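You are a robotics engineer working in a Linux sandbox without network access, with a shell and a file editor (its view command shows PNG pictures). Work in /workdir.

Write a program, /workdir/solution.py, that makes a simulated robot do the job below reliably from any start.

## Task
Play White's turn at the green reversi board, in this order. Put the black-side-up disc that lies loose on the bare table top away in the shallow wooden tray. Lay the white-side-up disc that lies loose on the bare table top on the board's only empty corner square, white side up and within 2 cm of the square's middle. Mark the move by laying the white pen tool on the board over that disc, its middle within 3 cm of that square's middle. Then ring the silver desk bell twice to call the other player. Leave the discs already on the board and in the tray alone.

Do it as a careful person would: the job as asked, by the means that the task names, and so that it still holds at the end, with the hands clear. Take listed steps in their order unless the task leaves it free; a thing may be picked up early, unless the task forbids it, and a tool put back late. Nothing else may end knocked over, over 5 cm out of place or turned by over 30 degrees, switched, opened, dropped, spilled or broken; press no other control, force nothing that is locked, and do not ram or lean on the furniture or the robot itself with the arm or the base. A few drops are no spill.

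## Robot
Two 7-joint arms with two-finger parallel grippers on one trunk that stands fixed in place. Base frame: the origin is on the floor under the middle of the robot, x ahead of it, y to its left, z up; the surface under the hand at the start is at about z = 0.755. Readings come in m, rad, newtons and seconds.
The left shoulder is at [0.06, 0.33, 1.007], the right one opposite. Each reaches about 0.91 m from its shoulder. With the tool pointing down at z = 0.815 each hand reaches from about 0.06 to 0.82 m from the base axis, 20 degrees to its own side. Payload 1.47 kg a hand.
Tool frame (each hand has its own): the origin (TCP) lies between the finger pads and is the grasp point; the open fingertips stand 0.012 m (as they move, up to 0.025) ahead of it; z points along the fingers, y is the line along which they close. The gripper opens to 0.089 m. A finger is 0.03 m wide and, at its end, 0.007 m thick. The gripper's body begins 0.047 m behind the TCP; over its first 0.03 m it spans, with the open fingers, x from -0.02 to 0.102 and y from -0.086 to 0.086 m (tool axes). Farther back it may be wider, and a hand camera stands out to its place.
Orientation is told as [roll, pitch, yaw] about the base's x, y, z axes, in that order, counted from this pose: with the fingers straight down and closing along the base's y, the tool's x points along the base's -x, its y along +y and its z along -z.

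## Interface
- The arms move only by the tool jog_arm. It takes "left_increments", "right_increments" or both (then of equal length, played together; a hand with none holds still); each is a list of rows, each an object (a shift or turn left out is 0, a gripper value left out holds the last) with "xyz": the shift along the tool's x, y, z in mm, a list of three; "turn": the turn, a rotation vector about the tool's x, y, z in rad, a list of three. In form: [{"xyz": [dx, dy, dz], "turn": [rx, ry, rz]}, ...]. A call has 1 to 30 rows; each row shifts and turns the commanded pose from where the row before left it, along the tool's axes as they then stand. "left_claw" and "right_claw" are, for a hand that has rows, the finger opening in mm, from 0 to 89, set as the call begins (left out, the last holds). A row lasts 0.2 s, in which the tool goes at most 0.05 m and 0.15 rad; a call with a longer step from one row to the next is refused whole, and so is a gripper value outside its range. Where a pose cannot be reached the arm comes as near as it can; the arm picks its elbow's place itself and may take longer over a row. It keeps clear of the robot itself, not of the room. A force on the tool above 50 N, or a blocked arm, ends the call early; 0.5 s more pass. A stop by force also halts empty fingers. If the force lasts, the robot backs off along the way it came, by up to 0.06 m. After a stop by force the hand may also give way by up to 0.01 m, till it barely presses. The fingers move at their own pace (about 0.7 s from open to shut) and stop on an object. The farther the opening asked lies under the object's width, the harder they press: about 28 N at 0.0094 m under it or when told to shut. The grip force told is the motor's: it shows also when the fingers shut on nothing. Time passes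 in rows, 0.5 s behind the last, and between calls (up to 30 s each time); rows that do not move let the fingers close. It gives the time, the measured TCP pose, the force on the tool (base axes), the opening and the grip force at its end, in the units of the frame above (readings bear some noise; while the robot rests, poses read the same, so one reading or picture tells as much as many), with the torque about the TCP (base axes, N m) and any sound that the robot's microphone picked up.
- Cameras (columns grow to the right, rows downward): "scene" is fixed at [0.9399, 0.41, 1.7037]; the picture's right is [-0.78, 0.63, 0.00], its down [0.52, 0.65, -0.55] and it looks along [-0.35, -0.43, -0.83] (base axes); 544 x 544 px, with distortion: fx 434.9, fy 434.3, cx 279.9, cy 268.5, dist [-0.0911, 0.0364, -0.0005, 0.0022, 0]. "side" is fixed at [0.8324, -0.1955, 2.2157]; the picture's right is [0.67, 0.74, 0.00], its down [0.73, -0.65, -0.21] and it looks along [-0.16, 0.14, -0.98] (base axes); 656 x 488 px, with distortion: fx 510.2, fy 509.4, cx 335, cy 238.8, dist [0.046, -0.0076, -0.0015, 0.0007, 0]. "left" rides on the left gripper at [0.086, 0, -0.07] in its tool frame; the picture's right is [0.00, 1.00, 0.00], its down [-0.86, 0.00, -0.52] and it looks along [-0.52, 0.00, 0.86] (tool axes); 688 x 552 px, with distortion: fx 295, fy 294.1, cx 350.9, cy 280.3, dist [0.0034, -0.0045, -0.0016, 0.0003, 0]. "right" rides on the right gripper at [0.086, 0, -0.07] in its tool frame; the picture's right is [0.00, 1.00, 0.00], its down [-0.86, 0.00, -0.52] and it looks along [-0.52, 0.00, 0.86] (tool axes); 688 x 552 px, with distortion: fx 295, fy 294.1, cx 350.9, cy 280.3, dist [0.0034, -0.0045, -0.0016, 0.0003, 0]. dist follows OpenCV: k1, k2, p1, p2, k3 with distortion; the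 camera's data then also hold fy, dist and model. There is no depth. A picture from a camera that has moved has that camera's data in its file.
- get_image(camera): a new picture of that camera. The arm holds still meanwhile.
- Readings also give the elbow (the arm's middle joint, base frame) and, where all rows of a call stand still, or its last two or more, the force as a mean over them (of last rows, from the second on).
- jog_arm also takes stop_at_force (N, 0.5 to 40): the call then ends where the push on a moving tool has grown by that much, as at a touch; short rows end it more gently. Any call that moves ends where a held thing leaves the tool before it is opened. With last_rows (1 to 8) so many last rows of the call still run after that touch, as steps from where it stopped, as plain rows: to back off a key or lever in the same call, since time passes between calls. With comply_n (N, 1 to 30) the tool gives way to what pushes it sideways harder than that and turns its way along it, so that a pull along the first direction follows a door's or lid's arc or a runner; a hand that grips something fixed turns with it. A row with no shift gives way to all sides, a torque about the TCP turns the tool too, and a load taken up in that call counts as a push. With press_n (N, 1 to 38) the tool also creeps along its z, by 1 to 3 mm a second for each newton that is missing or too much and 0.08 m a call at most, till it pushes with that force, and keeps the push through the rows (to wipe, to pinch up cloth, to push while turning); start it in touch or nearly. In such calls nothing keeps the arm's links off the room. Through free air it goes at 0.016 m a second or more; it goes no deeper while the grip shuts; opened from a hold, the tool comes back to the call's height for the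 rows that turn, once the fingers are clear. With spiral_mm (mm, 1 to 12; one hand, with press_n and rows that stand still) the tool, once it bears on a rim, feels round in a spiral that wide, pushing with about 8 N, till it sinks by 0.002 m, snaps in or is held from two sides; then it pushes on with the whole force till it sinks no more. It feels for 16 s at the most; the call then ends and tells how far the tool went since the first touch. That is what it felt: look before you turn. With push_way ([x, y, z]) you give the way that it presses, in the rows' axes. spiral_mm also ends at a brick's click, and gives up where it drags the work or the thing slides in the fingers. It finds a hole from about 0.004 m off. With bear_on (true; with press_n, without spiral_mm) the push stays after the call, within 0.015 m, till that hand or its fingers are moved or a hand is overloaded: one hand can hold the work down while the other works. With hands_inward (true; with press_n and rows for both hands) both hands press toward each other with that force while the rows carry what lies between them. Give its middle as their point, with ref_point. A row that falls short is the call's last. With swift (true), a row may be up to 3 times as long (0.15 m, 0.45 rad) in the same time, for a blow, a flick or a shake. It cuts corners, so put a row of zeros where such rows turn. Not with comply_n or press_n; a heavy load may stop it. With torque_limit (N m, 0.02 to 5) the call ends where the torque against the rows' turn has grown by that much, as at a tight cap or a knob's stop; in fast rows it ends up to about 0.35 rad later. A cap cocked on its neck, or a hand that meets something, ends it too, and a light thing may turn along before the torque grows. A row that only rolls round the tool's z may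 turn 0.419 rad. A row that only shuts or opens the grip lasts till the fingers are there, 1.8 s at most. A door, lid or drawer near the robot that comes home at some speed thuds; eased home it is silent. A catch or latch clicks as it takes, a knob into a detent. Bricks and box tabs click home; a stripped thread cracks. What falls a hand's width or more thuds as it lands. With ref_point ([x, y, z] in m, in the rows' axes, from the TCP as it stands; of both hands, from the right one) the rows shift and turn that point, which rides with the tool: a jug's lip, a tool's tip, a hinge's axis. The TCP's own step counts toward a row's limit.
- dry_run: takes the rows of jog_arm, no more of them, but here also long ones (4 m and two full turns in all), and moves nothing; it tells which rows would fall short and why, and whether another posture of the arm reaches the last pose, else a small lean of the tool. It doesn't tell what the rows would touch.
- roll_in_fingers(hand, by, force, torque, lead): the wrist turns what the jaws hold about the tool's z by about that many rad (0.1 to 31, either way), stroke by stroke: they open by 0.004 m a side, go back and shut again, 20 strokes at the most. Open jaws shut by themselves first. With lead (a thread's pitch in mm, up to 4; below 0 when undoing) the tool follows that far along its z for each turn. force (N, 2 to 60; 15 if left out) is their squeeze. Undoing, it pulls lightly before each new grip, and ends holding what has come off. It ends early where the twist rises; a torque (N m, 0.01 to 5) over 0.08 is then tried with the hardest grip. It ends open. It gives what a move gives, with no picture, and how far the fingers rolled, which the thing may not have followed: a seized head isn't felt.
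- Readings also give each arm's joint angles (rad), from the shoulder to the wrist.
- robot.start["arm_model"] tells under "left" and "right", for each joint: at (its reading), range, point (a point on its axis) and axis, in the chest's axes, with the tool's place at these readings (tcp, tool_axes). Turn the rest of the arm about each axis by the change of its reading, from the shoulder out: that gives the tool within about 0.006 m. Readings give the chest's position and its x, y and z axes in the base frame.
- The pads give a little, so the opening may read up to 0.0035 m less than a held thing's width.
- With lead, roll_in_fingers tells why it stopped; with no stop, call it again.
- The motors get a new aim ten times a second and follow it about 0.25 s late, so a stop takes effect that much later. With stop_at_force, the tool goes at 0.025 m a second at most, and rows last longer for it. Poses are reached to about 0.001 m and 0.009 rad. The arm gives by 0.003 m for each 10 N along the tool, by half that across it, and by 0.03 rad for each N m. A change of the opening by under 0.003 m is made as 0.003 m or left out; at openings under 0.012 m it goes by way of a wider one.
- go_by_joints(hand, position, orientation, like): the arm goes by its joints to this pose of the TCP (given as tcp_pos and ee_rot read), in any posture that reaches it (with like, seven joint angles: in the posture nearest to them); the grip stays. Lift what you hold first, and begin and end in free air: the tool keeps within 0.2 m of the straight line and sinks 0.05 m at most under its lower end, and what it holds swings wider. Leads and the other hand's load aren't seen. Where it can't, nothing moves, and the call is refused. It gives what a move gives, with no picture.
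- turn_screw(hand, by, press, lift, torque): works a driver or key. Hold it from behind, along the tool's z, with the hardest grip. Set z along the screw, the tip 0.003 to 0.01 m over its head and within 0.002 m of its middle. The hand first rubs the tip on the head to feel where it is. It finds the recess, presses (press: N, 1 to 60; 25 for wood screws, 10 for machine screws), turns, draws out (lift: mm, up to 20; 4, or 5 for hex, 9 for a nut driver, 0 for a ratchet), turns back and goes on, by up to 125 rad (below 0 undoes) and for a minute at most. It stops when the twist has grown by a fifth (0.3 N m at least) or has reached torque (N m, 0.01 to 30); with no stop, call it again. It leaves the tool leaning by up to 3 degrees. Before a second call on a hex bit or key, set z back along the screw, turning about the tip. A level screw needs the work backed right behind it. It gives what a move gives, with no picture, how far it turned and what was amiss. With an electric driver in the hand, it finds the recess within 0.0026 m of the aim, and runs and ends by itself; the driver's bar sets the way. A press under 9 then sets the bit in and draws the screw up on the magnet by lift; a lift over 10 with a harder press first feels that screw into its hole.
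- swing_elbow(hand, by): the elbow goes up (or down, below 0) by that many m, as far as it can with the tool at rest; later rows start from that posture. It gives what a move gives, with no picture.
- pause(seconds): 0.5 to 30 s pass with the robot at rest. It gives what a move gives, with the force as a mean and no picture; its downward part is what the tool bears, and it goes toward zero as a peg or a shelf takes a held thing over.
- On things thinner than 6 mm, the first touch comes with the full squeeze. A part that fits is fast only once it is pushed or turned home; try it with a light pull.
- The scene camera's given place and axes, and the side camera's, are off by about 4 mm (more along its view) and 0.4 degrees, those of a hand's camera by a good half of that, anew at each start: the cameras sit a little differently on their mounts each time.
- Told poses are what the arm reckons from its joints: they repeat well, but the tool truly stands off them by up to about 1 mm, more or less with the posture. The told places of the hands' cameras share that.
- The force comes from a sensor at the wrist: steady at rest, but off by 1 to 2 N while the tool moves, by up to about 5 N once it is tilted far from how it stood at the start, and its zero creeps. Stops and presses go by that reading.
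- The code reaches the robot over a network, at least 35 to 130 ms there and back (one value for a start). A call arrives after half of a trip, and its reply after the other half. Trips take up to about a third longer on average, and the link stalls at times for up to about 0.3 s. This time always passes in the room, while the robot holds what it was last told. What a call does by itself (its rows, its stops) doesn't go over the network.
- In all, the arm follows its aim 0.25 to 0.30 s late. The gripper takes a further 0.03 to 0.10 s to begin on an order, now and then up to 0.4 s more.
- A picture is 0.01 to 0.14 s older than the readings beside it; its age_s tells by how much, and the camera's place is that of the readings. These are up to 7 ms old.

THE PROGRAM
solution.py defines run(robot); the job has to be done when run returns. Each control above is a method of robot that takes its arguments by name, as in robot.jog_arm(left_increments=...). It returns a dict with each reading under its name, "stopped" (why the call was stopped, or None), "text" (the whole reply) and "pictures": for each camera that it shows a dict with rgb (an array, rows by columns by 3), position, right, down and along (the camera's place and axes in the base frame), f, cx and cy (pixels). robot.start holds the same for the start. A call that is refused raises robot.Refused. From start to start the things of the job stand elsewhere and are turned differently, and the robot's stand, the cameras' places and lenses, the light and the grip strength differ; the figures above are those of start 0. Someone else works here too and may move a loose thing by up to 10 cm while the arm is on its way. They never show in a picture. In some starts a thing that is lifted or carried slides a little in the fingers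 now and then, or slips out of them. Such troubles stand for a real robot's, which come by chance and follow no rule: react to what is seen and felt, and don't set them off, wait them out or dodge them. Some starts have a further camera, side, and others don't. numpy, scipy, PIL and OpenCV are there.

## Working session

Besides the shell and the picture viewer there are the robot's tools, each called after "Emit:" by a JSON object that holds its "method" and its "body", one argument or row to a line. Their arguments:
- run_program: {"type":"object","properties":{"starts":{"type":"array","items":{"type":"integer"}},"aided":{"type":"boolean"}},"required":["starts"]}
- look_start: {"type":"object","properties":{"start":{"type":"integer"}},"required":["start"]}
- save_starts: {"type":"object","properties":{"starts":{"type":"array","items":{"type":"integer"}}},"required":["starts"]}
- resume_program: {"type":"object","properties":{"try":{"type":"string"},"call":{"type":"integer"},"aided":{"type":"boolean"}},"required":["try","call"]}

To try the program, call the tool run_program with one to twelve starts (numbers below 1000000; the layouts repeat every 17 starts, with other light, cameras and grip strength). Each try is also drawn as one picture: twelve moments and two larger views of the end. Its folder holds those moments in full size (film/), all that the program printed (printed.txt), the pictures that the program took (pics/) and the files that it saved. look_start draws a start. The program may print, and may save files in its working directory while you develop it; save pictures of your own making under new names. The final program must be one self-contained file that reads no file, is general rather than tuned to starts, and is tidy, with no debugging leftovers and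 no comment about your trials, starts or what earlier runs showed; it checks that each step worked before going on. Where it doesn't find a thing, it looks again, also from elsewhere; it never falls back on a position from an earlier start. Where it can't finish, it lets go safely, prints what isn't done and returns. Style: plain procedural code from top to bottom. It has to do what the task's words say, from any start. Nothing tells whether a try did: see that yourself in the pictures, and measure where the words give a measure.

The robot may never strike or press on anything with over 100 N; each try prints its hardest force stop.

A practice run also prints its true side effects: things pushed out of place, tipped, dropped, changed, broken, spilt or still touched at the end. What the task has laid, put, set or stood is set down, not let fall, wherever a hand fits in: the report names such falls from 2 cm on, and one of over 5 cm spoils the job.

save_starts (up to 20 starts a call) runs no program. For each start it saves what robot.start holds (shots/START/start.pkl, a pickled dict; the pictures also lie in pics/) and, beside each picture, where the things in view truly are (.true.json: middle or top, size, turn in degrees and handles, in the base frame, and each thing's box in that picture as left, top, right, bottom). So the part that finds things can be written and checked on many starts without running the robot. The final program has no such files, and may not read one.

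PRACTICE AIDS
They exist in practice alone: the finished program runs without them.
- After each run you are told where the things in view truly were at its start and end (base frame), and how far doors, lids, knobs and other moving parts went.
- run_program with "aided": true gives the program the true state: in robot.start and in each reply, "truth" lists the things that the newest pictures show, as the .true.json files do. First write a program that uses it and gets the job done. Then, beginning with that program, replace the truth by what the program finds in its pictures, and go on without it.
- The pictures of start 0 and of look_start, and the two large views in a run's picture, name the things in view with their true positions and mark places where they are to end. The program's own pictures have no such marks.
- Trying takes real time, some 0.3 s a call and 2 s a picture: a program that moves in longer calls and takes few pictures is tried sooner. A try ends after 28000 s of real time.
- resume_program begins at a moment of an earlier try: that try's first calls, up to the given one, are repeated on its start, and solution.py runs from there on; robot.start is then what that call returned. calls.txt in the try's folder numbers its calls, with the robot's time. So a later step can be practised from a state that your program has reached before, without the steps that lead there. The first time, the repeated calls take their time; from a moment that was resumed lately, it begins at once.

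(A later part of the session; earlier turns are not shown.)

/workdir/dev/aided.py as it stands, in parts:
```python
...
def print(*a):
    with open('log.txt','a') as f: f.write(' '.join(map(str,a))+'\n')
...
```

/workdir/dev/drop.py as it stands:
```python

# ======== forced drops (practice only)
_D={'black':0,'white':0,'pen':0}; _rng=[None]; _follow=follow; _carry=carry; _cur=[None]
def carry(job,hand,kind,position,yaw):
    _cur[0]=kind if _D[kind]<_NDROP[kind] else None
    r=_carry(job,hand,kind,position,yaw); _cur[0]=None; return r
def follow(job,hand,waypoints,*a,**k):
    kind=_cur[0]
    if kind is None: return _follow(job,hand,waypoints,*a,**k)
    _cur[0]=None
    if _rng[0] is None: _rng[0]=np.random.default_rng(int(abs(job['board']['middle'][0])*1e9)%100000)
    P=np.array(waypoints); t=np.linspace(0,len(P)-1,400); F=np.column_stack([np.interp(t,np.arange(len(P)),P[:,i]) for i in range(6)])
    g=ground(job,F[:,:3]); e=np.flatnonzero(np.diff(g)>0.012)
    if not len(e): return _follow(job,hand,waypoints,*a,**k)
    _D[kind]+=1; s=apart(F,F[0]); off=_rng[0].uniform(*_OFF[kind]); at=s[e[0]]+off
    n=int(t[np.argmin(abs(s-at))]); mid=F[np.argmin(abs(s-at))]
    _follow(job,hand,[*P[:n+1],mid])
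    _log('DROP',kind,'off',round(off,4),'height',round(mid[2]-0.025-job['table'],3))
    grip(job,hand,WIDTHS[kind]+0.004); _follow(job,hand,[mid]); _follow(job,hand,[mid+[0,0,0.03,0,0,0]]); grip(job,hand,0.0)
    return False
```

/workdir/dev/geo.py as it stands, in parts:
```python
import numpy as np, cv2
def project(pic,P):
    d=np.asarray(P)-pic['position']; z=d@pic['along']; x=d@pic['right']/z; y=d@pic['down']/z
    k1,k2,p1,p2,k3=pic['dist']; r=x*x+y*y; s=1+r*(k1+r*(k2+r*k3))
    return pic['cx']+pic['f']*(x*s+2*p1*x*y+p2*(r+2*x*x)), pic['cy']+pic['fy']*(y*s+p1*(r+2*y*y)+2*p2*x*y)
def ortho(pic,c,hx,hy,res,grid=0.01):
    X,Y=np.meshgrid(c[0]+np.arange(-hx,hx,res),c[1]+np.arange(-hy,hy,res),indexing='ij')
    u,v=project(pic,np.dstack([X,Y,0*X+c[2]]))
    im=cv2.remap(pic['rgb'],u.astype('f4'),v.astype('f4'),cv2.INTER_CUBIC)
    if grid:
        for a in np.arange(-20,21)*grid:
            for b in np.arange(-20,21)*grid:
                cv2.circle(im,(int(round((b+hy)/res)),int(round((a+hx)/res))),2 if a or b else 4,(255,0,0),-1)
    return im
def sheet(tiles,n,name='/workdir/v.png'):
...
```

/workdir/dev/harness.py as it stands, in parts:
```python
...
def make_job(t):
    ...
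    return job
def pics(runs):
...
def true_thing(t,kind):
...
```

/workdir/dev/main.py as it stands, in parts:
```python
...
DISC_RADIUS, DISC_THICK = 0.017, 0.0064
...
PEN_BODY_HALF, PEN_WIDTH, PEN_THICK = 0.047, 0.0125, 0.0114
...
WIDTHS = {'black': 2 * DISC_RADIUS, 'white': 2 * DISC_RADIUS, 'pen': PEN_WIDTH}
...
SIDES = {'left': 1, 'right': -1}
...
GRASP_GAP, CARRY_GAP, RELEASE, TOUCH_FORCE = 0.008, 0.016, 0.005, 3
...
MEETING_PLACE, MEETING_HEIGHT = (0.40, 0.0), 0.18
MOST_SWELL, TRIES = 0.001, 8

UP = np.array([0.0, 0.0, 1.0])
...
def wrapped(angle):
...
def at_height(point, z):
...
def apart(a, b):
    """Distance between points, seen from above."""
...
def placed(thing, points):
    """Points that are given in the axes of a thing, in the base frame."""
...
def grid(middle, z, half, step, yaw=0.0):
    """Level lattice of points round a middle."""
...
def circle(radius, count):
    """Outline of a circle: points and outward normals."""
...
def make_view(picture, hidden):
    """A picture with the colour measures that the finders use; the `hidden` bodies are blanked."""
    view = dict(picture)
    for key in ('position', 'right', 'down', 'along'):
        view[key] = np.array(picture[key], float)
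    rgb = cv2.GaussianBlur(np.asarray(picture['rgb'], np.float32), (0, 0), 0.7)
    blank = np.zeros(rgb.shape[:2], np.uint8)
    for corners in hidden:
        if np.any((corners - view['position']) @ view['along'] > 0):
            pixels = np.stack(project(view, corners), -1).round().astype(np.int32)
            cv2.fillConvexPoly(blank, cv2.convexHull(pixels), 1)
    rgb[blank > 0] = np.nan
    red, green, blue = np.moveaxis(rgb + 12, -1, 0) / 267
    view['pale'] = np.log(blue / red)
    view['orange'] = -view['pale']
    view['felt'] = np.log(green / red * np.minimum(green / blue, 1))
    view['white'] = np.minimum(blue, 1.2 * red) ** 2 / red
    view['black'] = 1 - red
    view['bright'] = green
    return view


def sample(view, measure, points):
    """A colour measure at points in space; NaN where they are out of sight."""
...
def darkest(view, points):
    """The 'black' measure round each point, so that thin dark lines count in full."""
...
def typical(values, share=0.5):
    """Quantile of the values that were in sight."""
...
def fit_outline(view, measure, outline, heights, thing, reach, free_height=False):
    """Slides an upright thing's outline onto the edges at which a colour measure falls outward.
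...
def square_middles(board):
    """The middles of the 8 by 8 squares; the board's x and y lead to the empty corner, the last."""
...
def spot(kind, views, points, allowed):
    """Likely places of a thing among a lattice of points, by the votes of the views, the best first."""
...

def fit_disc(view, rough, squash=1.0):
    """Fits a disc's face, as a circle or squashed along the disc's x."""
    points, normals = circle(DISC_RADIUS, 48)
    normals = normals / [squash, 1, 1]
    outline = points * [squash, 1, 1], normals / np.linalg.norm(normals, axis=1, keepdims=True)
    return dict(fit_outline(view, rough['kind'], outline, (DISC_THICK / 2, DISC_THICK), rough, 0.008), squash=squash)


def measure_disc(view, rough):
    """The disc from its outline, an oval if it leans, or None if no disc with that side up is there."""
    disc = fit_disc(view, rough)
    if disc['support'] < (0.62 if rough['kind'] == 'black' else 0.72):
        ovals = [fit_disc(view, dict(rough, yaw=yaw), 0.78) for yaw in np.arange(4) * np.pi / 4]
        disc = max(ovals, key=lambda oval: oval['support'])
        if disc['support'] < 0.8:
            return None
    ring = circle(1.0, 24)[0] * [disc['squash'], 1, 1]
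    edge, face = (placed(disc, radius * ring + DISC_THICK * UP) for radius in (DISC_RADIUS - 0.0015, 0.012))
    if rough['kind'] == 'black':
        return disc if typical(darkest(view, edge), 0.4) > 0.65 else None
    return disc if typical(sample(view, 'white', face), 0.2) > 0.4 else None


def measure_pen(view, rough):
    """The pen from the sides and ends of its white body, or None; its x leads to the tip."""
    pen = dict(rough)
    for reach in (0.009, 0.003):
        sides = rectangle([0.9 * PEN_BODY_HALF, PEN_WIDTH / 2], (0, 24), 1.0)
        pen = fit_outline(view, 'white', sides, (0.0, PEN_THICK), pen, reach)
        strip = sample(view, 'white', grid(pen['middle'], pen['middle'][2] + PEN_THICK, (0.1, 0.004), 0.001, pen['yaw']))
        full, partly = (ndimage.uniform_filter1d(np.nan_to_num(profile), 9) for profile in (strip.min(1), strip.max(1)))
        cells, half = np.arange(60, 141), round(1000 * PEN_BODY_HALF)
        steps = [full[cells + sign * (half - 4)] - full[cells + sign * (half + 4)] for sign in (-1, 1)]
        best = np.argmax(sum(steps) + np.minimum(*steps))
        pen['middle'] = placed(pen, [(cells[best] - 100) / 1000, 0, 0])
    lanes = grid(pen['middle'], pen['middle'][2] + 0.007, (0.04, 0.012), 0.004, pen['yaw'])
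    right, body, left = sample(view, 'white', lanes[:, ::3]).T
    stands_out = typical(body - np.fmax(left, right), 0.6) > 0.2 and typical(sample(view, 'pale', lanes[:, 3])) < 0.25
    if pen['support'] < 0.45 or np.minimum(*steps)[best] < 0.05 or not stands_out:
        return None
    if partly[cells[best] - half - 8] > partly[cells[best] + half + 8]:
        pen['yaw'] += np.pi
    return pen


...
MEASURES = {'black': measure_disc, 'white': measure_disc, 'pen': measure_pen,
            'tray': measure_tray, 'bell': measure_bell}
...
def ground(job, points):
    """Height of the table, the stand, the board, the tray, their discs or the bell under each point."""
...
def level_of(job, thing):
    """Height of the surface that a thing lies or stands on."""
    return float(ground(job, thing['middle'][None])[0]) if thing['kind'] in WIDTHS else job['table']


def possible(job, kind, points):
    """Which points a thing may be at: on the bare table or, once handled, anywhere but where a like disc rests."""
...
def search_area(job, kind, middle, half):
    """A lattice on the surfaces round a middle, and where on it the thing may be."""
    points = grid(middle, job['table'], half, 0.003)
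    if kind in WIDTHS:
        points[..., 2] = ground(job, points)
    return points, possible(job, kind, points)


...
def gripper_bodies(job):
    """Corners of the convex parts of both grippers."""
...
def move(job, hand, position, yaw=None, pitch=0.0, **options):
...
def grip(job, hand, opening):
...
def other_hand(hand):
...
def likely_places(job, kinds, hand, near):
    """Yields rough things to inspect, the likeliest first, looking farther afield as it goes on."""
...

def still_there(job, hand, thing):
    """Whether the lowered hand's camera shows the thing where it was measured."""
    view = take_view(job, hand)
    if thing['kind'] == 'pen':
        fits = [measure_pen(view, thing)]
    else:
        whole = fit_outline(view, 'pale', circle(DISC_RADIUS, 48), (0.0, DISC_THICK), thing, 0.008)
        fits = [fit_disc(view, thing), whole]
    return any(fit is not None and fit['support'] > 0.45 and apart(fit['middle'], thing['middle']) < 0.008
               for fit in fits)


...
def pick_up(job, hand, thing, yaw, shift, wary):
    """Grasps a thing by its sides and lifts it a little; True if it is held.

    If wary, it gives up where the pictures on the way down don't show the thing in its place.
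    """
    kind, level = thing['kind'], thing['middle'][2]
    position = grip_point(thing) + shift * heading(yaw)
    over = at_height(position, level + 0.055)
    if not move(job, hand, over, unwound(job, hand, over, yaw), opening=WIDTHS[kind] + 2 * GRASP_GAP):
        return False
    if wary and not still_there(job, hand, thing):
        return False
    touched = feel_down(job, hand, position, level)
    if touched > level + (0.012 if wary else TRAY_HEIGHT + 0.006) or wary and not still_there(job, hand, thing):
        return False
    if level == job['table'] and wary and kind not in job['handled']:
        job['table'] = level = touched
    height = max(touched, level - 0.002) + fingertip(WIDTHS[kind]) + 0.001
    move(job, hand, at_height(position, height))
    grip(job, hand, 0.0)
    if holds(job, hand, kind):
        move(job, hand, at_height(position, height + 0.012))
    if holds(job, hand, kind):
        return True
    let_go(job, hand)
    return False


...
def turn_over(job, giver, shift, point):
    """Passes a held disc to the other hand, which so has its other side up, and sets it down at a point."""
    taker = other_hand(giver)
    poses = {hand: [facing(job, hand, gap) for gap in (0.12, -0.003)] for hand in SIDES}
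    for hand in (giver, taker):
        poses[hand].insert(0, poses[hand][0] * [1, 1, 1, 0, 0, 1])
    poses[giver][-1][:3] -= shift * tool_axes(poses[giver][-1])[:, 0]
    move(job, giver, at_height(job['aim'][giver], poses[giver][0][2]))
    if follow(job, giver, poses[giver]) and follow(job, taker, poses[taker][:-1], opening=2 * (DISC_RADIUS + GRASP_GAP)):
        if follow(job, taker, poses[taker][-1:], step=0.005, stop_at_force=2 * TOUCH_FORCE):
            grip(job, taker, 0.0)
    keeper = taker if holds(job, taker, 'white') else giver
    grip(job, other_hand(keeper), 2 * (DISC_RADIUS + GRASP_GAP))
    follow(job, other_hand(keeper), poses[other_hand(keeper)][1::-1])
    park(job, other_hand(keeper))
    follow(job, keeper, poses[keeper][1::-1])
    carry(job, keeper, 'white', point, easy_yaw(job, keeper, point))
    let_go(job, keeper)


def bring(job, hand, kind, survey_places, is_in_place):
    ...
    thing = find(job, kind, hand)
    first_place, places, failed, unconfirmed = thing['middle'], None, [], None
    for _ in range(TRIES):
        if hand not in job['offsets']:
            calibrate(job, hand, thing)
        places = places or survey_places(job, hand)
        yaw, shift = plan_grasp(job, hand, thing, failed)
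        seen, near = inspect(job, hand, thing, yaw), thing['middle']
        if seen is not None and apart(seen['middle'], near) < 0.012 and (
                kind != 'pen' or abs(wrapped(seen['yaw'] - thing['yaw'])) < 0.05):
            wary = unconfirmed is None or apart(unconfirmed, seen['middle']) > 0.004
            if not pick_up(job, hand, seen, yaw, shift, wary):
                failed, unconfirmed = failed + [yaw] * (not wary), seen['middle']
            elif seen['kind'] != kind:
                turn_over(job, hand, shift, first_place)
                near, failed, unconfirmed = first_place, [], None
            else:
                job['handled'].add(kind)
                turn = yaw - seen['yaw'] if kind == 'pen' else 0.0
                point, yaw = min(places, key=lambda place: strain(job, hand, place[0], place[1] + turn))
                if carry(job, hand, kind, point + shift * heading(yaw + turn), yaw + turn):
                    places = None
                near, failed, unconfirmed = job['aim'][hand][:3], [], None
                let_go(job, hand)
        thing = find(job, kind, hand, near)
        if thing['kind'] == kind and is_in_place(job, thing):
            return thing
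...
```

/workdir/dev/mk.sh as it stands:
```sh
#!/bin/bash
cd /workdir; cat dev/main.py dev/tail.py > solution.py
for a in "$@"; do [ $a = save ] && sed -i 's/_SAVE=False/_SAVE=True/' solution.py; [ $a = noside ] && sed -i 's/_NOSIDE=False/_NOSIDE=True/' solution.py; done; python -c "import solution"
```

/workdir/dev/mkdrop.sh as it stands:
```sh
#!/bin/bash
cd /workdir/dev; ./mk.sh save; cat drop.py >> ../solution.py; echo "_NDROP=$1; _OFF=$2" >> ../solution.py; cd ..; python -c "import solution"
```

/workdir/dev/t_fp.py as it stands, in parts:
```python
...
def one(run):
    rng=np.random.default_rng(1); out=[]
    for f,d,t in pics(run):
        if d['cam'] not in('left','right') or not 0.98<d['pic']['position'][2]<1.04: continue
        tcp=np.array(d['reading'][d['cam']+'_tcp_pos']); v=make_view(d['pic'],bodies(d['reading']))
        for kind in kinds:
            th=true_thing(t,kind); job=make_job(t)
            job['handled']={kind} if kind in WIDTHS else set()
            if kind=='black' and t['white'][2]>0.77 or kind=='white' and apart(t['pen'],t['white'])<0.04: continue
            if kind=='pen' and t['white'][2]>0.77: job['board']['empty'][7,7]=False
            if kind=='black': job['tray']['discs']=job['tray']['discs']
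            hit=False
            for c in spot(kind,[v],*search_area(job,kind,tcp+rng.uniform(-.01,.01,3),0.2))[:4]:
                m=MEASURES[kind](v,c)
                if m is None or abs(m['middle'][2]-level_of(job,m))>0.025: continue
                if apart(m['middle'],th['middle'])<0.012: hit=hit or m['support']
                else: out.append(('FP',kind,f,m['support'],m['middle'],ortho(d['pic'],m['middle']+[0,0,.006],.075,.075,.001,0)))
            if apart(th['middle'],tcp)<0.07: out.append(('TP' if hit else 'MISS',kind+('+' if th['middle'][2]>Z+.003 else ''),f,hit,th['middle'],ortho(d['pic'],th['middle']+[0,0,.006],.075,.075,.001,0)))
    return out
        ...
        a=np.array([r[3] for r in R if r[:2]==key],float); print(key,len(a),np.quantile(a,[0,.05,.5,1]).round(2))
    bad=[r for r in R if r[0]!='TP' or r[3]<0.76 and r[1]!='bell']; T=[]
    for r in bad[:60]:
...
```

```bash
cd /workdir/dev; python - <<'E'
s=open('main.py').read()
s=s.replace("""    view['black'] = 1 - red
""","""    view['black'] = 1 - red
    view['dark'] = -np.minimum(red, 0.4)
""")
s=s.replace("""    return dict(fit_outline(view, rough['kind'], outline, (DISC_THICK / 2, DISC_THICK), rough, 0.008), squash=squash)
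""","""    measure = 'dark' if rough['kind'] == 'black' else 'white'
    return dict(fit_outline(view, measure, outline, (DISC_THICK / 2, DISC_THICK), rough, 0.008), squash=squash)
""")
s=s.replace("if disc['support'] < (0.62 if rough['kind'] == 'black' else 0.72):","if disc['support'] < 0.68:")
open('main.py','w').write(s)
s=open('t_fp.py').read()
s=s.replace("""            hit=False
""","""            hit=False
            if kind in('black','white') and t['white_t'] not in(0,None): continue
""").replace("r[3]<0.76","r[3]<0.82")
open('t_fp.py','w').write(s)
E
time python t_fp.py '01[23456]_*' black white pen tray bell
```

```text
('FP', 'black') 6 [0.71 0.73 0.94 1.  ]
('FP', 'pen') 1 [0.9 0.9 0.9 0.9]
('FP', 'tray') 3 [0.81 0.81 0.83 0.91]
('MISS', 'black+') 3 [0. 0. 0. 0.]
('MISS', 'white+') 7 [0. 0. 0. 0.]
('TP', 'bell') 91 [0.69 0.7  0.72 1.  ]
('TP', 'black') 209 [0.85 0.99 1.   1.  ]
('TP', 'black+') 162 [0.69 0.77 1.   1.  ]
('TP', 'pen') 106 [0.62 0.88 1.   1.  ]
('TP', 'pen+') 50 [0.71 0.77 0.81 1.  ]
('TP', 'tray') 174 [0.92 1.   1.   1.  ]
('TP', 'white') 208 [1. 1. 1. 1.]
('TP', 'white+') 68 [0.96 1.   1.   1.  ]
real	3m21.248s
user	5m59.610s
sys	0m3.075s
```

View /workdir/v.png

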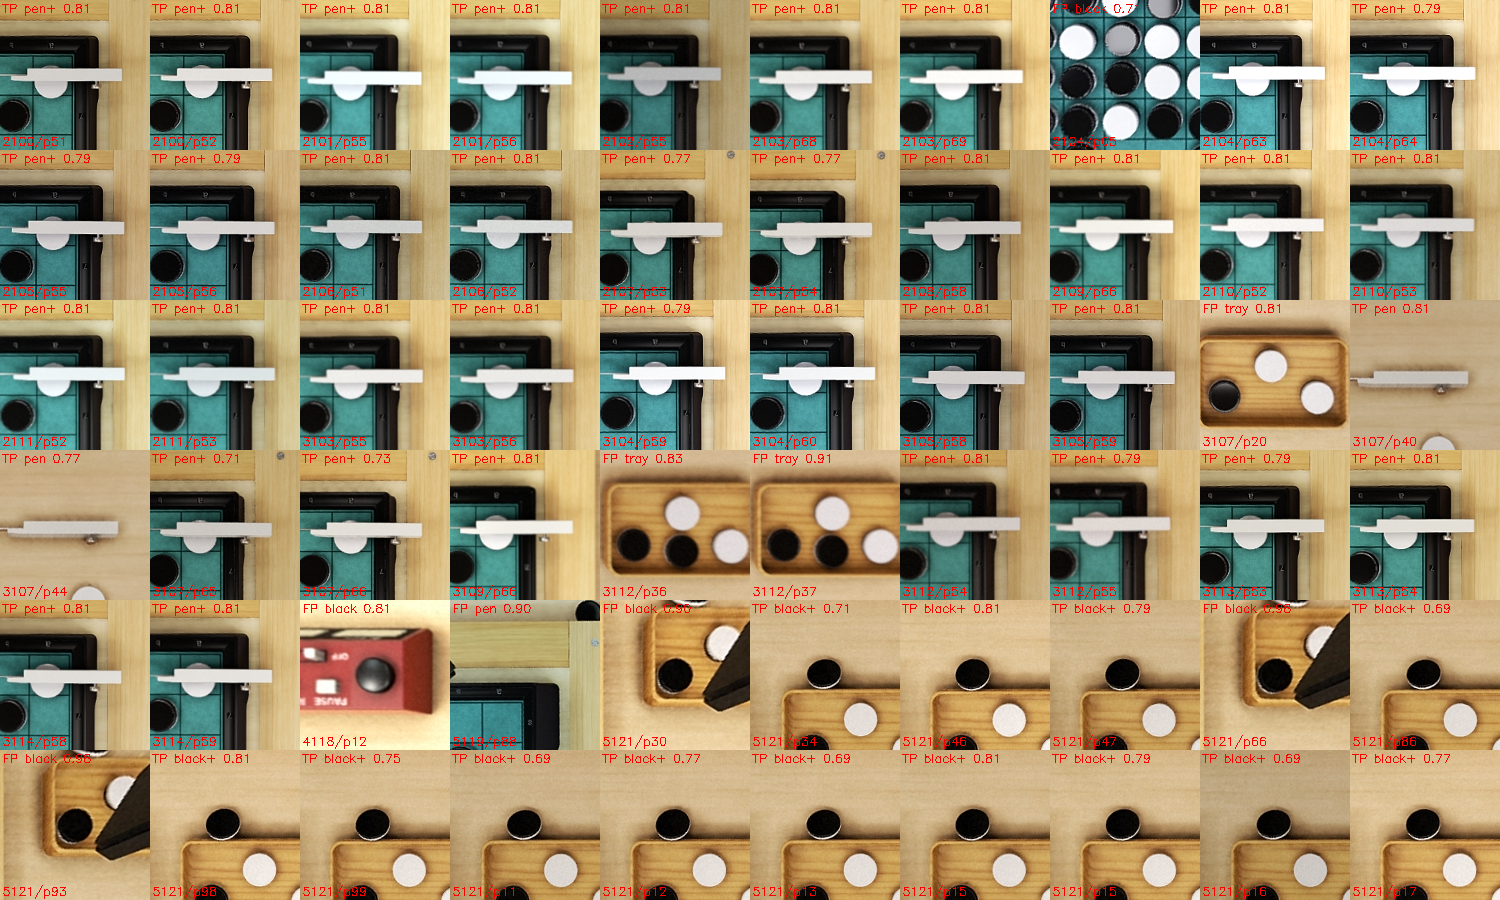

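```bash
cd /workdir/dev; sed -i "s/bad=\[r for r in R if r\[0\]!='TP' or r\[3\]<0.82 and r\[1\]!='bell'\]/bad=sorted([r for r in R if r[0]!='TP' or r[3]<0.72 and r[1]!='bell'],key=lambda r:r[0])/" t_fp.py; python t_fp.py '01[56]_*' black white
```

```text
('FP', 'black') 4 [0.98 0.98 1.   1.  ]
('MISS', 'black+') 3 [0. 0. 0. 0.]
('MISS', 'white+') 6 [0. 0. 0. 0.]
('TP', 'black') 100 [0.85 0.92 1.   1.  ]
('TP', 'black+') 111 [0.69 0.7  1.   1.  ]
('TP', 'white') 89 [1. 1. 1. 1.]
('TP', 'white+') 28 [0.96 1.   1.   1.  ]
```

View /workdir/v.png

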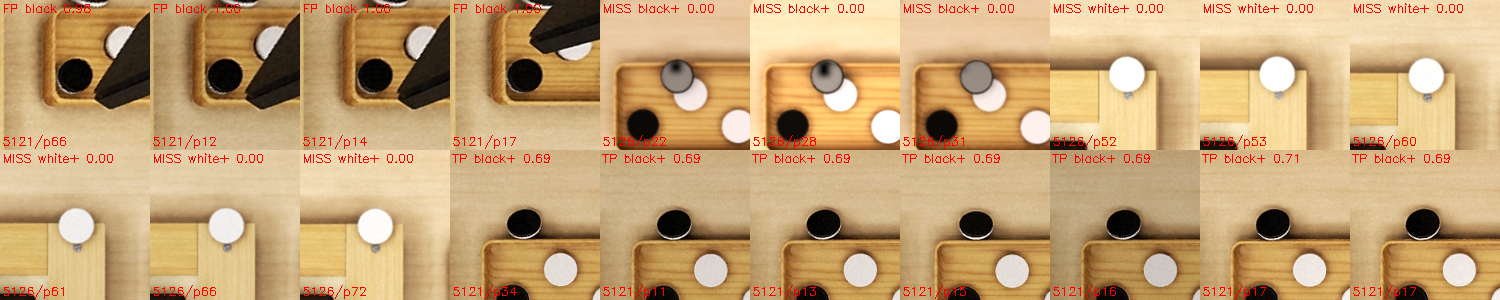

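```bash
cd /workdir/dev; cat > t_gl.py <<'E'
from harness import *
for f,d,t in pics('01[23456]_*'):
    if d['cam'] not in SIDES: continue
    p=np.array(d['pic']['position'])
    if p[2]-Z<0.2: continue
    v=None
    for kind in('black','white'):
        th=true_thing(t,kind)
        if apart(p,th['middle'])>0.12: continue
        if kind=='white' and not('015_start126' in f and 0.74<t['white'][2]<0.77): continue
        v=v or make_view(d['pic'],gripper_bodies({'now':d['reading']}))
        face=1-typical(sample(v,'black',placed(th,circle(0.01,12)[0]+DISC_THICK*UP)))
        if kind=='black' and face<0.22: continue
        s=[fit_outline(v,m,circle(DISC_RADIUS,48),(DISC_THICK/2,DISC_THICK),th,0.008)['support'] for m in (('black','dark') if kind=='black' else ('white',))]
        job=make_job(t); job['handled']={kind}
        c=spot(kind,[v],*search_area(job,kind,th['middle'],0.2))[:4]
        c=[x for x in c if apart(x['middle'],th['middle'])<0.02]
        m=c and MEASURES[kind](v,c[0])
        edge=typical(darkest(v,placed(fit_disc(v,th),circle(DISC_RADIUS-0.0015,24)[0]+DISC_THICK*UP)),0.4)
        print(f,kind,th['middle'][2].round(3),'face %.2f edge %.2f'%(face,edge),np.round(s,2),c and (c[0]['middle']-th['middle']).round(3),m and round(m['support'],2))
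E
python t_gl.py
```

```text
014_start116/p28_x_left.pkl black 0.725 face nan edge nan [0. 0.] [] []
014_start117/p25_x_left.pkl black 0.725 face nan edge nan [0. 0.] [] []
014_start118/p29_x_left.pkl black 0.725 face nan edge nan [0. 0.] [] []
015_start119/p90_x_right.pkl black 0.73 face nan edge nan [0. 0.] [] []
015_start121/p33_x_left.pkl black 0.733 face nan edge 0.91 [0.21 0.21] [] []
015_start121/p59_x_left.pkl black 0.733 face nan edge 0.91 [0.15 0.12] [] []
015_start121/p85_x_left.pkl black 0.733 face nan edge 0.92 [0.19 0.21] [] []
015_start121/p111_x_left.pkl black 0.733 face nan edge 0.92 [0.19 0.19] [] []
015_start121/p138_x_left.pkl black 0.733 face nan edge 0.92 [0.17 0.17] [] []
015_start121/p164_x_left.pkl black 0.733 face nan edge 0.91 [0.12 0.1 ] [] []
015_start121/p190_x_left.pkl black 0.733 face nan edge 0.92 [0.19 0.21] [] []
015_start126/p22_x_left.pkl black 0.74 face 0.58 edge 0.60 [0.98 0.52] [-0.003  0.003 -0.01 ] None
015_start126/p27_x_left.pkl black 0.74 face 0.23 edge 0.66 [0.81 0.71] [ 0.    -0.003 -0.01 ] 0.77
015_start126/p28_x_left.pkl black 0.74 face 0.66 edge 0.55 [1.   0.19] [ 0.     0.003 -0.01 ] None
015_start126/p31_x_left.pkl black 0.74 face 0.61 edge 0.58 [0.98 0.21] [-0.003  0.003 -0.01 ] None
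015_start126/p52_x_right.pkl white 0.756 face 1.00 edge 0.02 [1.] [-0.006 -0.003 -0.031] None
015_start126/p53_x_right.pkl white 0.756 face 1.00 edge 0.02 [1.] [-0.003  0.    -0.031] None
015_start126/p58_x_right.pkl white 0.756 face 0.99 edge 0.05 [1.] [-0.003 -0.006 -0.031] None
015_start126/p59_x_right.pkl white 0.756 face 1.00 edge 0.04 [1.] [-0.006 -0.003 -0.031] None
015_start126/p60_x_right.pkl white 0.756 face 1.00 edge 0.04 [1.] [-0.006  0.    -0.031] None
015_start126/p61_x_right.pkl white 0.756 face 0.95 edge 0.08 [1.] [-0.006  0.    -0.031] None
015_start126/p66_x_right.pkl white 0.756 face 0.95 edge 0.08 [1.] [-0.003 -0.003 -0.031] None
015_start126/p70_x_left.pkl white 0.756 face 1.00 edge 0.01 [1.] [ 0.     0.003 -0.   ] 1.0
015_start126/p71_x_left.pkl white 0.756 face 0.97 edge 0.10 [1.] [ 0.  0. -0.] 1.0
015_start126/p72_x_right.pkl white 0.756 face 0.99 edge 0.04 [1.] [-0.006  0.    -0.031] None
015_start126/p78_x_right.pkl white 0.756 face 0.89 edge 0.14 [1.] [ 0.  0. -0.] 1.0
015_start126/p79_x_right.pkl white 0.756 face 1.00 edge 0.01 [1.] [ 0.    -0.003 -0.   ] 1.0
015_start126/p80_x_right.pkl white 0.756 face 1.00 edge 0.03 [0.96] [ 0.    -0.003 -0.   ] 0.96
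015_start126/p83_x_right.pkl white 0.756 face 0.99 edge 0.06 [1.] [ 0.  0. -0.] 1.0
015_start126/p84_x_right.pkl white 0.756 face 0.96 edge 0.08 [1.] [ 0.  0. -0.] 1.0
015_start126/p85_x_right.pkl white 0.756 face 0.95 edge 0.09 [1.] [ 0.    -0.003 -0.   ] 1.0
```

```bash
cd /workdir/dev; cat > t_gl2.py <<'E'
from harness import *
from geo import sheet,ortho
T=[];A=[]
for f,d,t in pics('01[23456]_*'):
    if d['cam'] not in SIDES: continue
    p=np.array(d['pic']['position'])
    if not 0.25<p[2]-Z<0.32: continue
    job=make_job(t); v=None
    ds=[job['tray']['discs'][0]]+[{'kind':'black','middle':m} for m in square_middles(job['board']).reshape(-1,3)]
    for th in ds:
        if apart(p,th['middle'])>0.11: continue
        v=v or make_view(d['pic'],gripper_bodies({'now':d['reading']}))
        th=dict(th,yaw=0.)
        face=1-typical(sample(v,'black',placed(th,circle(0.008,12)[0]+DISC_THICK*UP)))
        pale=typical(sample(v,'felt',placed(th,circle(0.008,12)[0]+DISC_THICK*UP)))
        if not(0.3<face<0.72 and pale<0.25): continue
        A.append((face,f,th,d,v))
print(len(A))
seen={}
for face,f,th,d,v in sorted(A,key=lambda a:-a[0]):
    k=(f.split('/')[0],tuple(th['middle'][:2].round(2)))
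    if k in seen: continue
    seen[k]=1
    im=ortho(d['pic'],th['middle']+[0,0,.006],.03,.03,.0005,0).copy(); cv2.putText(im,f'{f[2]}{f[9:16]} {face:.2f}',(2,12),0,.4,(255,0,0)); T.append(im)
print(len(T)); sheet(T[:96],12)
E
python t_gl2.py
```

```text
29
22
```

View /workdir/v.png

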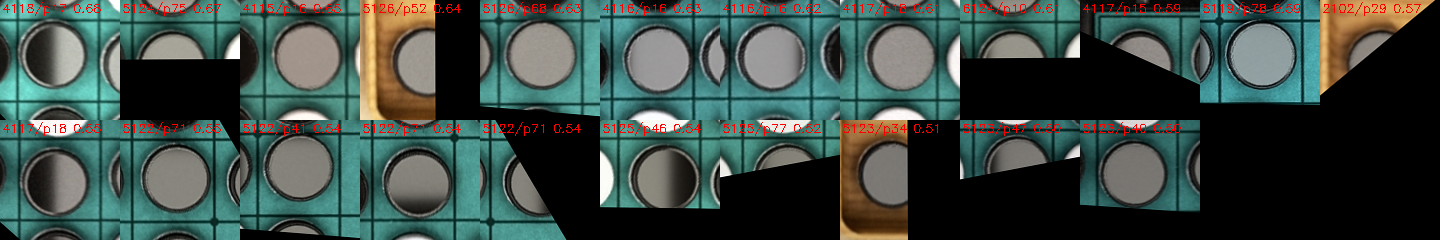

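```bash
cd /workdir/dev; python - <<'E'
s=open('main.py').read()
old=s[s.index("def fit_disc("):s.index("def measure_pen(")]
new='''def fit_disc(view, rough, squash=1.0):
    """Fits a disc's face, as a circle or squashed along the disc's x."""
    points, normals = circle(DISC_RADIUS, 48)
    normals = normals / [squash, 1, 1]
    outline = points * [squash, 1, 1], normals / np.linalg.norm(normals, axis=1, keepdims=True)
    fits = [fit_outline(view, measure, outline, (DISC_THICK / 2, DISC_THICK), rough, 0.008)
            for measure in (['dark', 'black'] if rough['kind'] == 'black' else ['white'])]
    return dict(max(fits, key=lambda fit: fit['support']), squash=squash)


def measure_disc(view, rough):
    """The disc from its outline, an oval if it leans, or None if no disc with that side up is there."""
    disc = fit_disc(view, rough)
    if disc['support'] < 0.68:
        ovals = [fit_disc(view, dict(rough, yaw=yaw), 0.78) for yaw in np.arange(4) * np.pi / 4]
        disc = max(ovals, key=lambda oval: oval['support'])
        if disc['support'] < 0.8:
            return None
    ring = circle(1.0, 24)[0] * [disc['squash'], 1, 1]
    edge, face = (placed(disc, radius * ring + DISC_THICK * UP) for radius in (DISC_RADIUS - 0.0015, 0.012))
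    dark_edge = typical(darkest(view, edge), 0.4) > np.clip(typical(sample(view, 'black', face)) + 0.1, 0.48, 0.65)
    if rough['kind'] == 'black':
        return disc if dark_edge else None
    return disc if not dark_edge and typical(sample(view, 'white', face), 0.2) > 0.4 else None


'''
s=s.replace(old,new)
s=s.replace('''    """Height of the surface that a thing lies or stands on."""
    return float(ground(job, thing['middle'][None])[0]) if thing['kind'] in WIDTHS else job['table']
''','''    """Height of the surface that a thing lies or stands on."""
    if thing['kind'] not in WIDTHS:
        return job['table']
    return ground(job, grid(thing['middle'], 0.0, 0.003, 0.003)).max()
''')
s=s.replace("        points[..., 2] = ground(job, points)\n","        points[..., 2] = ndimage.maximum_filter(ground(job, points), 5)\n")
s=s.replace("""        if seen is not None and apart(seen['middle'], near) < 0.012 and (
                kind != 'pen' or abs(wrapped(seen['yaw'] - thing['yaw'])) < 0.05):
""","""        if seen is None:
            failed.append(yaw)
        elif apart(seen['middle'], near) < 0.012 and (kind != 'pen' or abs(wrapped(seen['yaw'] - thing['yaw'])) < 0.05):
""")
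open('main.py','w').write(s)
E
python t_gl.py | grep 126; time python t_fp.py '01[23456]_*' black white
```

```text
015_start126/p22_x_left.pkl black 0.74 face 0.58 edge 0.60 [0.98 0.52] [ 0.     0.003 -0.004] 1.0
015_start126/p27_x_left.pkl black 0.74 face 0.23 edge 0.67 [0.81 0.71] [ 0.     0.003 -0.004] 0.81
015_start126/p28_x_left.pkl black 0.74 face 0.66 edge 0.55 [1.   0.19] [ 0.     0.003 -0.004] 1.0
015_start126/p31_x_left.pkl black 0.74 face 0.61 edge 0.57 [0.98 0.21] [ 0.     0.003 -0.004] 1.0
015_start126/p52_x_right.pkl white 0.756 face 1.00 edge 0.02 [1.] [-0.003  0.    -0.   ] 1.0
015_start126/p53_x_right.pkl white 0.756 face 1.00 edge 0.02 [1.] [-0.003  0.    -0.   ] 1.0
015_start126/p58_x_right.pkl white 0.756 face 0.99 edge 0.05 [1.] [-0.003 -0.003 -0.   ] 1.0
015_start126/p59_x_right.pkl white 0.756 face 1.00 edge 0.04 [1.] [-0.006 -0.003 -0.   ] 1.0
015_start126/p60_x_right.pkl white 0.756 face 1.00 edge 0.04 [1.] [-0.006  0.    -0.   ] 1.0
015_start126/p61_x_right.pkl white 0.756 face 0.95 edge 0.08 [1.] [-0.006  0.    -0.   ] 1.0
015_start126/p66_x_right.pkl white 0.756 face 0.95 edge 0.08 [1.] [-0.006  0.    -0.   ] 1.0
015_start126/p70_x_left.pkl white 0.756 face 1.00 edge 0.01 [1.] [ 0.     0.003 -0.   ] 1.0
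015_start126/p71_x_left.pkl white 0.756 face 0.97 edge 0.10 [1.] [ 0.  0. -0.] 1.0
015_start126/p72_x_right.pkl white 0.756 face 0.99 edge 0.04 [1.] [-0.006  0.    -0.   ] 1.0
015_start126/p78_x_right.pkl white 0.756 face 0.89 edge 0.14 [1.] [ 0.  0. -0.] 1.0
015_start126/p79_x_right.pkl white 0.756 face 1.00 edge 0.01 [1.] [ 0.    -0.003 -0.   ] 1.0
015_start126/p80_x_right.pkl white 0.756 face 1.00 edge 0.03 [0.96] [ 0.    -0.003 -0.   ] 0.96
015_start126/p83_x_right.pkl white 0.756 face 0.99 edge 0.06 [1.] [ 0.  0. -0.] 1.0
015_start126/p84_x_right.pkl white 0.756 face 0.96 edge 0.08 [1.] [ 0.    -0.003 -0.   ] 1.0
015_start126/p85_x_right.pkl white 0.756 face 0.95 edge 0.09 [1.] [ 0.    -0.003 -0.   ] 1.0
('FP', 'black') 9 [0.79 0.81 0.9  0.94]
('FP', 'white') 1 [1. 1. 1. 1.]
('TP', 'black') 209 [0.9 1.  1.  1. ]
('TP', 'black+') 165 [0.69 0.75 1.   1.  ]
('TP', 'white') 208 [1. 1. 1. 1.]
('TP', 'white+') 75 [0.96 1.   1.   1.  ]
real	2m12.552s
user	3m48.389s
sys	0m1.875s
```

View /workdir/v.png

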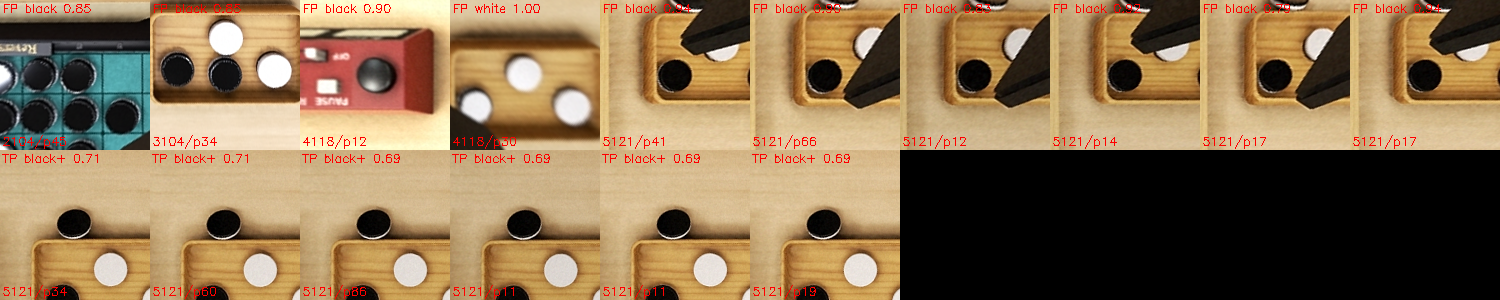

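```bash
cd /workdir/dev; awk 'length>118{print FILENAME":"NR": "length": "$0}' main.py; cat sm.py
```

```text
main.py:409: 121:         strip = sample(view, 'white', grid(pen['middle'], pen['middle'][2] + PEN_THICK, (0.1, 0.004), 0.001, pen['yaw']))
main.py:410: 120:         full, partly = (ndimage.uniform_filter1d(np.nan_to_num(profile), 9) for profile in (strip.min(1), strip.max(1)))
main.py:446: 120:     on_board = [{'kind': 'played', 'middle': middle} for middle in square_middles(job['board'])[~job['board']['empty']]]
main.py:522: 120:     blocked = np.pad((ndimage.binary_opening(strange) | (heights > level + 0.003))[1:-1, 1:-1], 1, constant_values=True)
main.py:559: 121:         finger = [(inner, tip + 0.001), (inner + 0.009, tip + 0.001), (inner, tip - 0.045), (inner + 0.019, tip - 0.045)]
main.py:561: 125:         parts = [[(x, sign * y, z) for x in (-0.016, 0.016) for y, z in part] for part in (finger, link) for sign in (-1, 1)]
main.py:732: 123:     for rough in likely_places(job, [kind, 'black'] if kind == 'white' and kind in job['handled'] else [kind], hand, near):
main.py:876: 121:     if follow(job, giver, poses[giver]) and follow(job, taker, poses[taker][:-1], opening=2 * (DISC_RADIUS + GRASP_GAP)):
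main.py:903: 120:         elif apart(seen['middle'], near) < 0.012 and (kind != 'pen' or abs(wrapped(seen['yaw'] - thing['yaw'])) < 0.05):
main.py:1006: 121:     job['first views'] = [make_view(picture, gripper_bodies(job)) for picture in job['robot'].start['pictures'].values()]
import sys,glob,re,json,numpy as np
for f in sorted(glob.glob(f'/workdir/runs/{sys.argv[1]}_*/log.txt'),key=lambda f:int(re.search(r'start(\d+)',f)[1])):
    L=open(f).read().split('\n'); ev=[]; T={}; sup={}
    for l in L:
        w=l.split()
        if len(w)<2: continue
        if w[1]=='TRUTH':
            p=np.array(json.loads(l[l.index('['):l.index(']')+1])); 
            if w[2] in T and w[2] not in('black','white','pen'): ev.append(f'{w[0]} MOVED {w[2]} {np.round(p-T[w[2]],3)}')
            T[w[2]]=p
            if w[-1] not in('0','1','None'): ev.append(f'{w[0]} tilt {w[2]} {w[-1]}')
        elif l.endswith(('-> False','-> None')) and w[1]!='spot_board': ev.append(f"{w[0]} {w[1]} {(re.search(r'black|white|pen|tray|bell|board',l[15:]) or [''])[0]}")
        elif w[1]=='jog' and 'stopped' in l and 'force on the tool changed' not in l: ev.append(w[0]+' '+l[l.index('stopped'):][-45:])
        elif w[1]=='observe':
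            m=re.search(r'-> <(\w+) .* s=([\d.]+)',l); sup[m[1]]=min(sup.get(m[1],1),float(m[2]))
    q=max(abs(float(m)) for m in re.findall(r'q7 (\S+)',' '.join(L)))
    res=' '.join(f"{k}{np.round((T[k]-T[r])[:2]*1000).astype(int).tolist()}" for k,r in(('black','tray'),('white','square'),('pen','square'))) if T else ''
    print(f.split('/')[3],L[-2].split()[0],res,'q7',q,'clicks',sum('click' in l for l in L),'sup',[v for v in sup.values()]); ev and print('     ','; '.join(ev)[:700])
```

```bash
cd /workdir/dev; cp main.py main_v3.py; python - <<'E'
s=open('main.py').read()
def rep(a,b):
    global s
    assert s.count(a)==1,a
    s=s.replace(a,b)
rep("""        strip = sample(view, 'white', grid(pen['middle'], pen['middle'][2] + PEN_THICK, (0.1, 0.004), 0.001, pen['yaw']))
        full, partly = (ndimage.uniform_filter1d(np.nan_to_num(profile), 9) for profile in (strip.min(1), strip.max(1)))
""","""        back = grid(pen['middle'], pen['middle'][2] + PEN_THICK, (0.1, 0.004), 0.001, pen['yaw'])
        strip = sample(view, 'white', back)
        full, partly = ndimage.uniform_filter1d(np.nan_to_num([strip.min(1), strip.max(1)]), 9)
""")
rep("""    on_board = [{'kind': 'played', 'middle': middle} for middle in square_middles(job['board'])[~job['board']['empty']]]
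    return on_board + job.get('tray', {}).get('discs', [])
""","""    taken = square_middles(job['board'])[~job['board']['empty']]
    return [{'kind': 'played', 'middle': middle} for middle in taken] + job.get('tray', {}).get('discs', [])
""")
rep("""    blocked = np.pad((ndimage.binary_opening(strange) | (heights > level + 0.003))[1:-1, 1:-1], 1, constant_values=True)
""","""    blocked = ndimage.binary_opening(strange) | (heights > level + 0.003)
    blocked[[0, -1], :] = blocked[:, [0, -1]] = True
""")
rep("""        finger = [(inner, tip + 0.001), (inner + 0.009, tip + 0.001), (inner, tip - 0.045), (inner + 0.019, tip - 0.045)]
        link = [(inner, tip - 0.04), (inner + 0.021, tip - 0.036), (0.004, -0.055), (0.07, -0.06)]
        parts = [[(x, sign * y, z) for x in (-0.016, 0.016) for y, z in part] for part in (finger, link) for sign in (-1, 1)]
""","""        finger = np.array([(0.0, 0.001), (0.009, 0.001), (0.0, -0.045), (0.019, -0.045)]) + (inner, tip)
        link = [(inner, tip - 0.04), (inner + 0.021, tip - 0.036), (0.004, -0.055), (0.07, -0.06)]
        parts = [[(x, sign * y, z) for x in (-0.016, 0.016) for y, z in part]
                 for part in (finger, link) for sign in (-1, 1)]
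""")
rep("""    for rough in likely_places(job, [kind, 'black'] if kind == 'white' and kind in job['handled'] else [kind], hand, near):
""","""    kinds = [kind, 'black'] if kind == 'white' and kind in job['handled'] else [kind]
    for rough in likely_places(job, kinds, hand, near):
""")
rep("""    taker = other_hand(giver)
""","""    taker, opening = other_hand(giver), 2 * (DISC_RADIUS + GRASP_GAP)
""")
rep("opening=2 * (DISC_RADIUS + GRASP_GAP)):","opening=opening):")
rep("grip(job, other_hand(keeper), 2 * (DISC_RADIUS + GRASP_GAP))","grip(job, other_hand(keeper), opening)")
rep("""    job['first views'] = [make_view(picture, gripper_bodies(job)) for picture in job['robot'].start['pictures'].values()]
""","""    pictures = job['robot'].start['pictures'].values()
    job['first views'] = [make_view(picture, gripper_bodies(job)) for picture in pictures]
""")
rep("""        elif apart(seen['middle'], near) < 0.012 and (kind != 'pen' or abs(wrapped(seen['yaw'] - thing['yaw'])) < 0.05):
""","""        elif unmoved(thing, seen):
""")
rep("""                job['handled'].add(kind)
""","")
rep("""    move(job, hand, at_height(position, height))
    grip(job, hand, 0.0)
""","""    move(job, hand, at_height(position, height))
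    grip(job, hand, 0.0)
    job['handled'].add(kind)
""")
rep("""def still_there(""","""def unmoved(thing, seen):
    \"\"\"Whether a thing is seen again near enough to where it was for its planned grasp to hold.\"\"\"
    turned = thing['kind'] == 'pen' and abs(wrapped(seen['yaw'] - thing['yaw'])) > 0.05
    return apart(seen['middle'], thing['middle']) < 0.012 and not turned


def still_there(""")
rep("MOST_SWELL, TRIES = 0.001, 8\n","MOST_SWELL = 0.001\nTRIES = 8\n")
open('main.py','w').write(s)
E
awk 'length>120{print FILENAME":"NR": "length": "$0}' main.py; ./mkdrop.sh "{'black':1,'white':1,'pen':0}" "{'black':(-0.018,0.012),'white':(-0.016,0.008)}"
```

```text
(no output)
```

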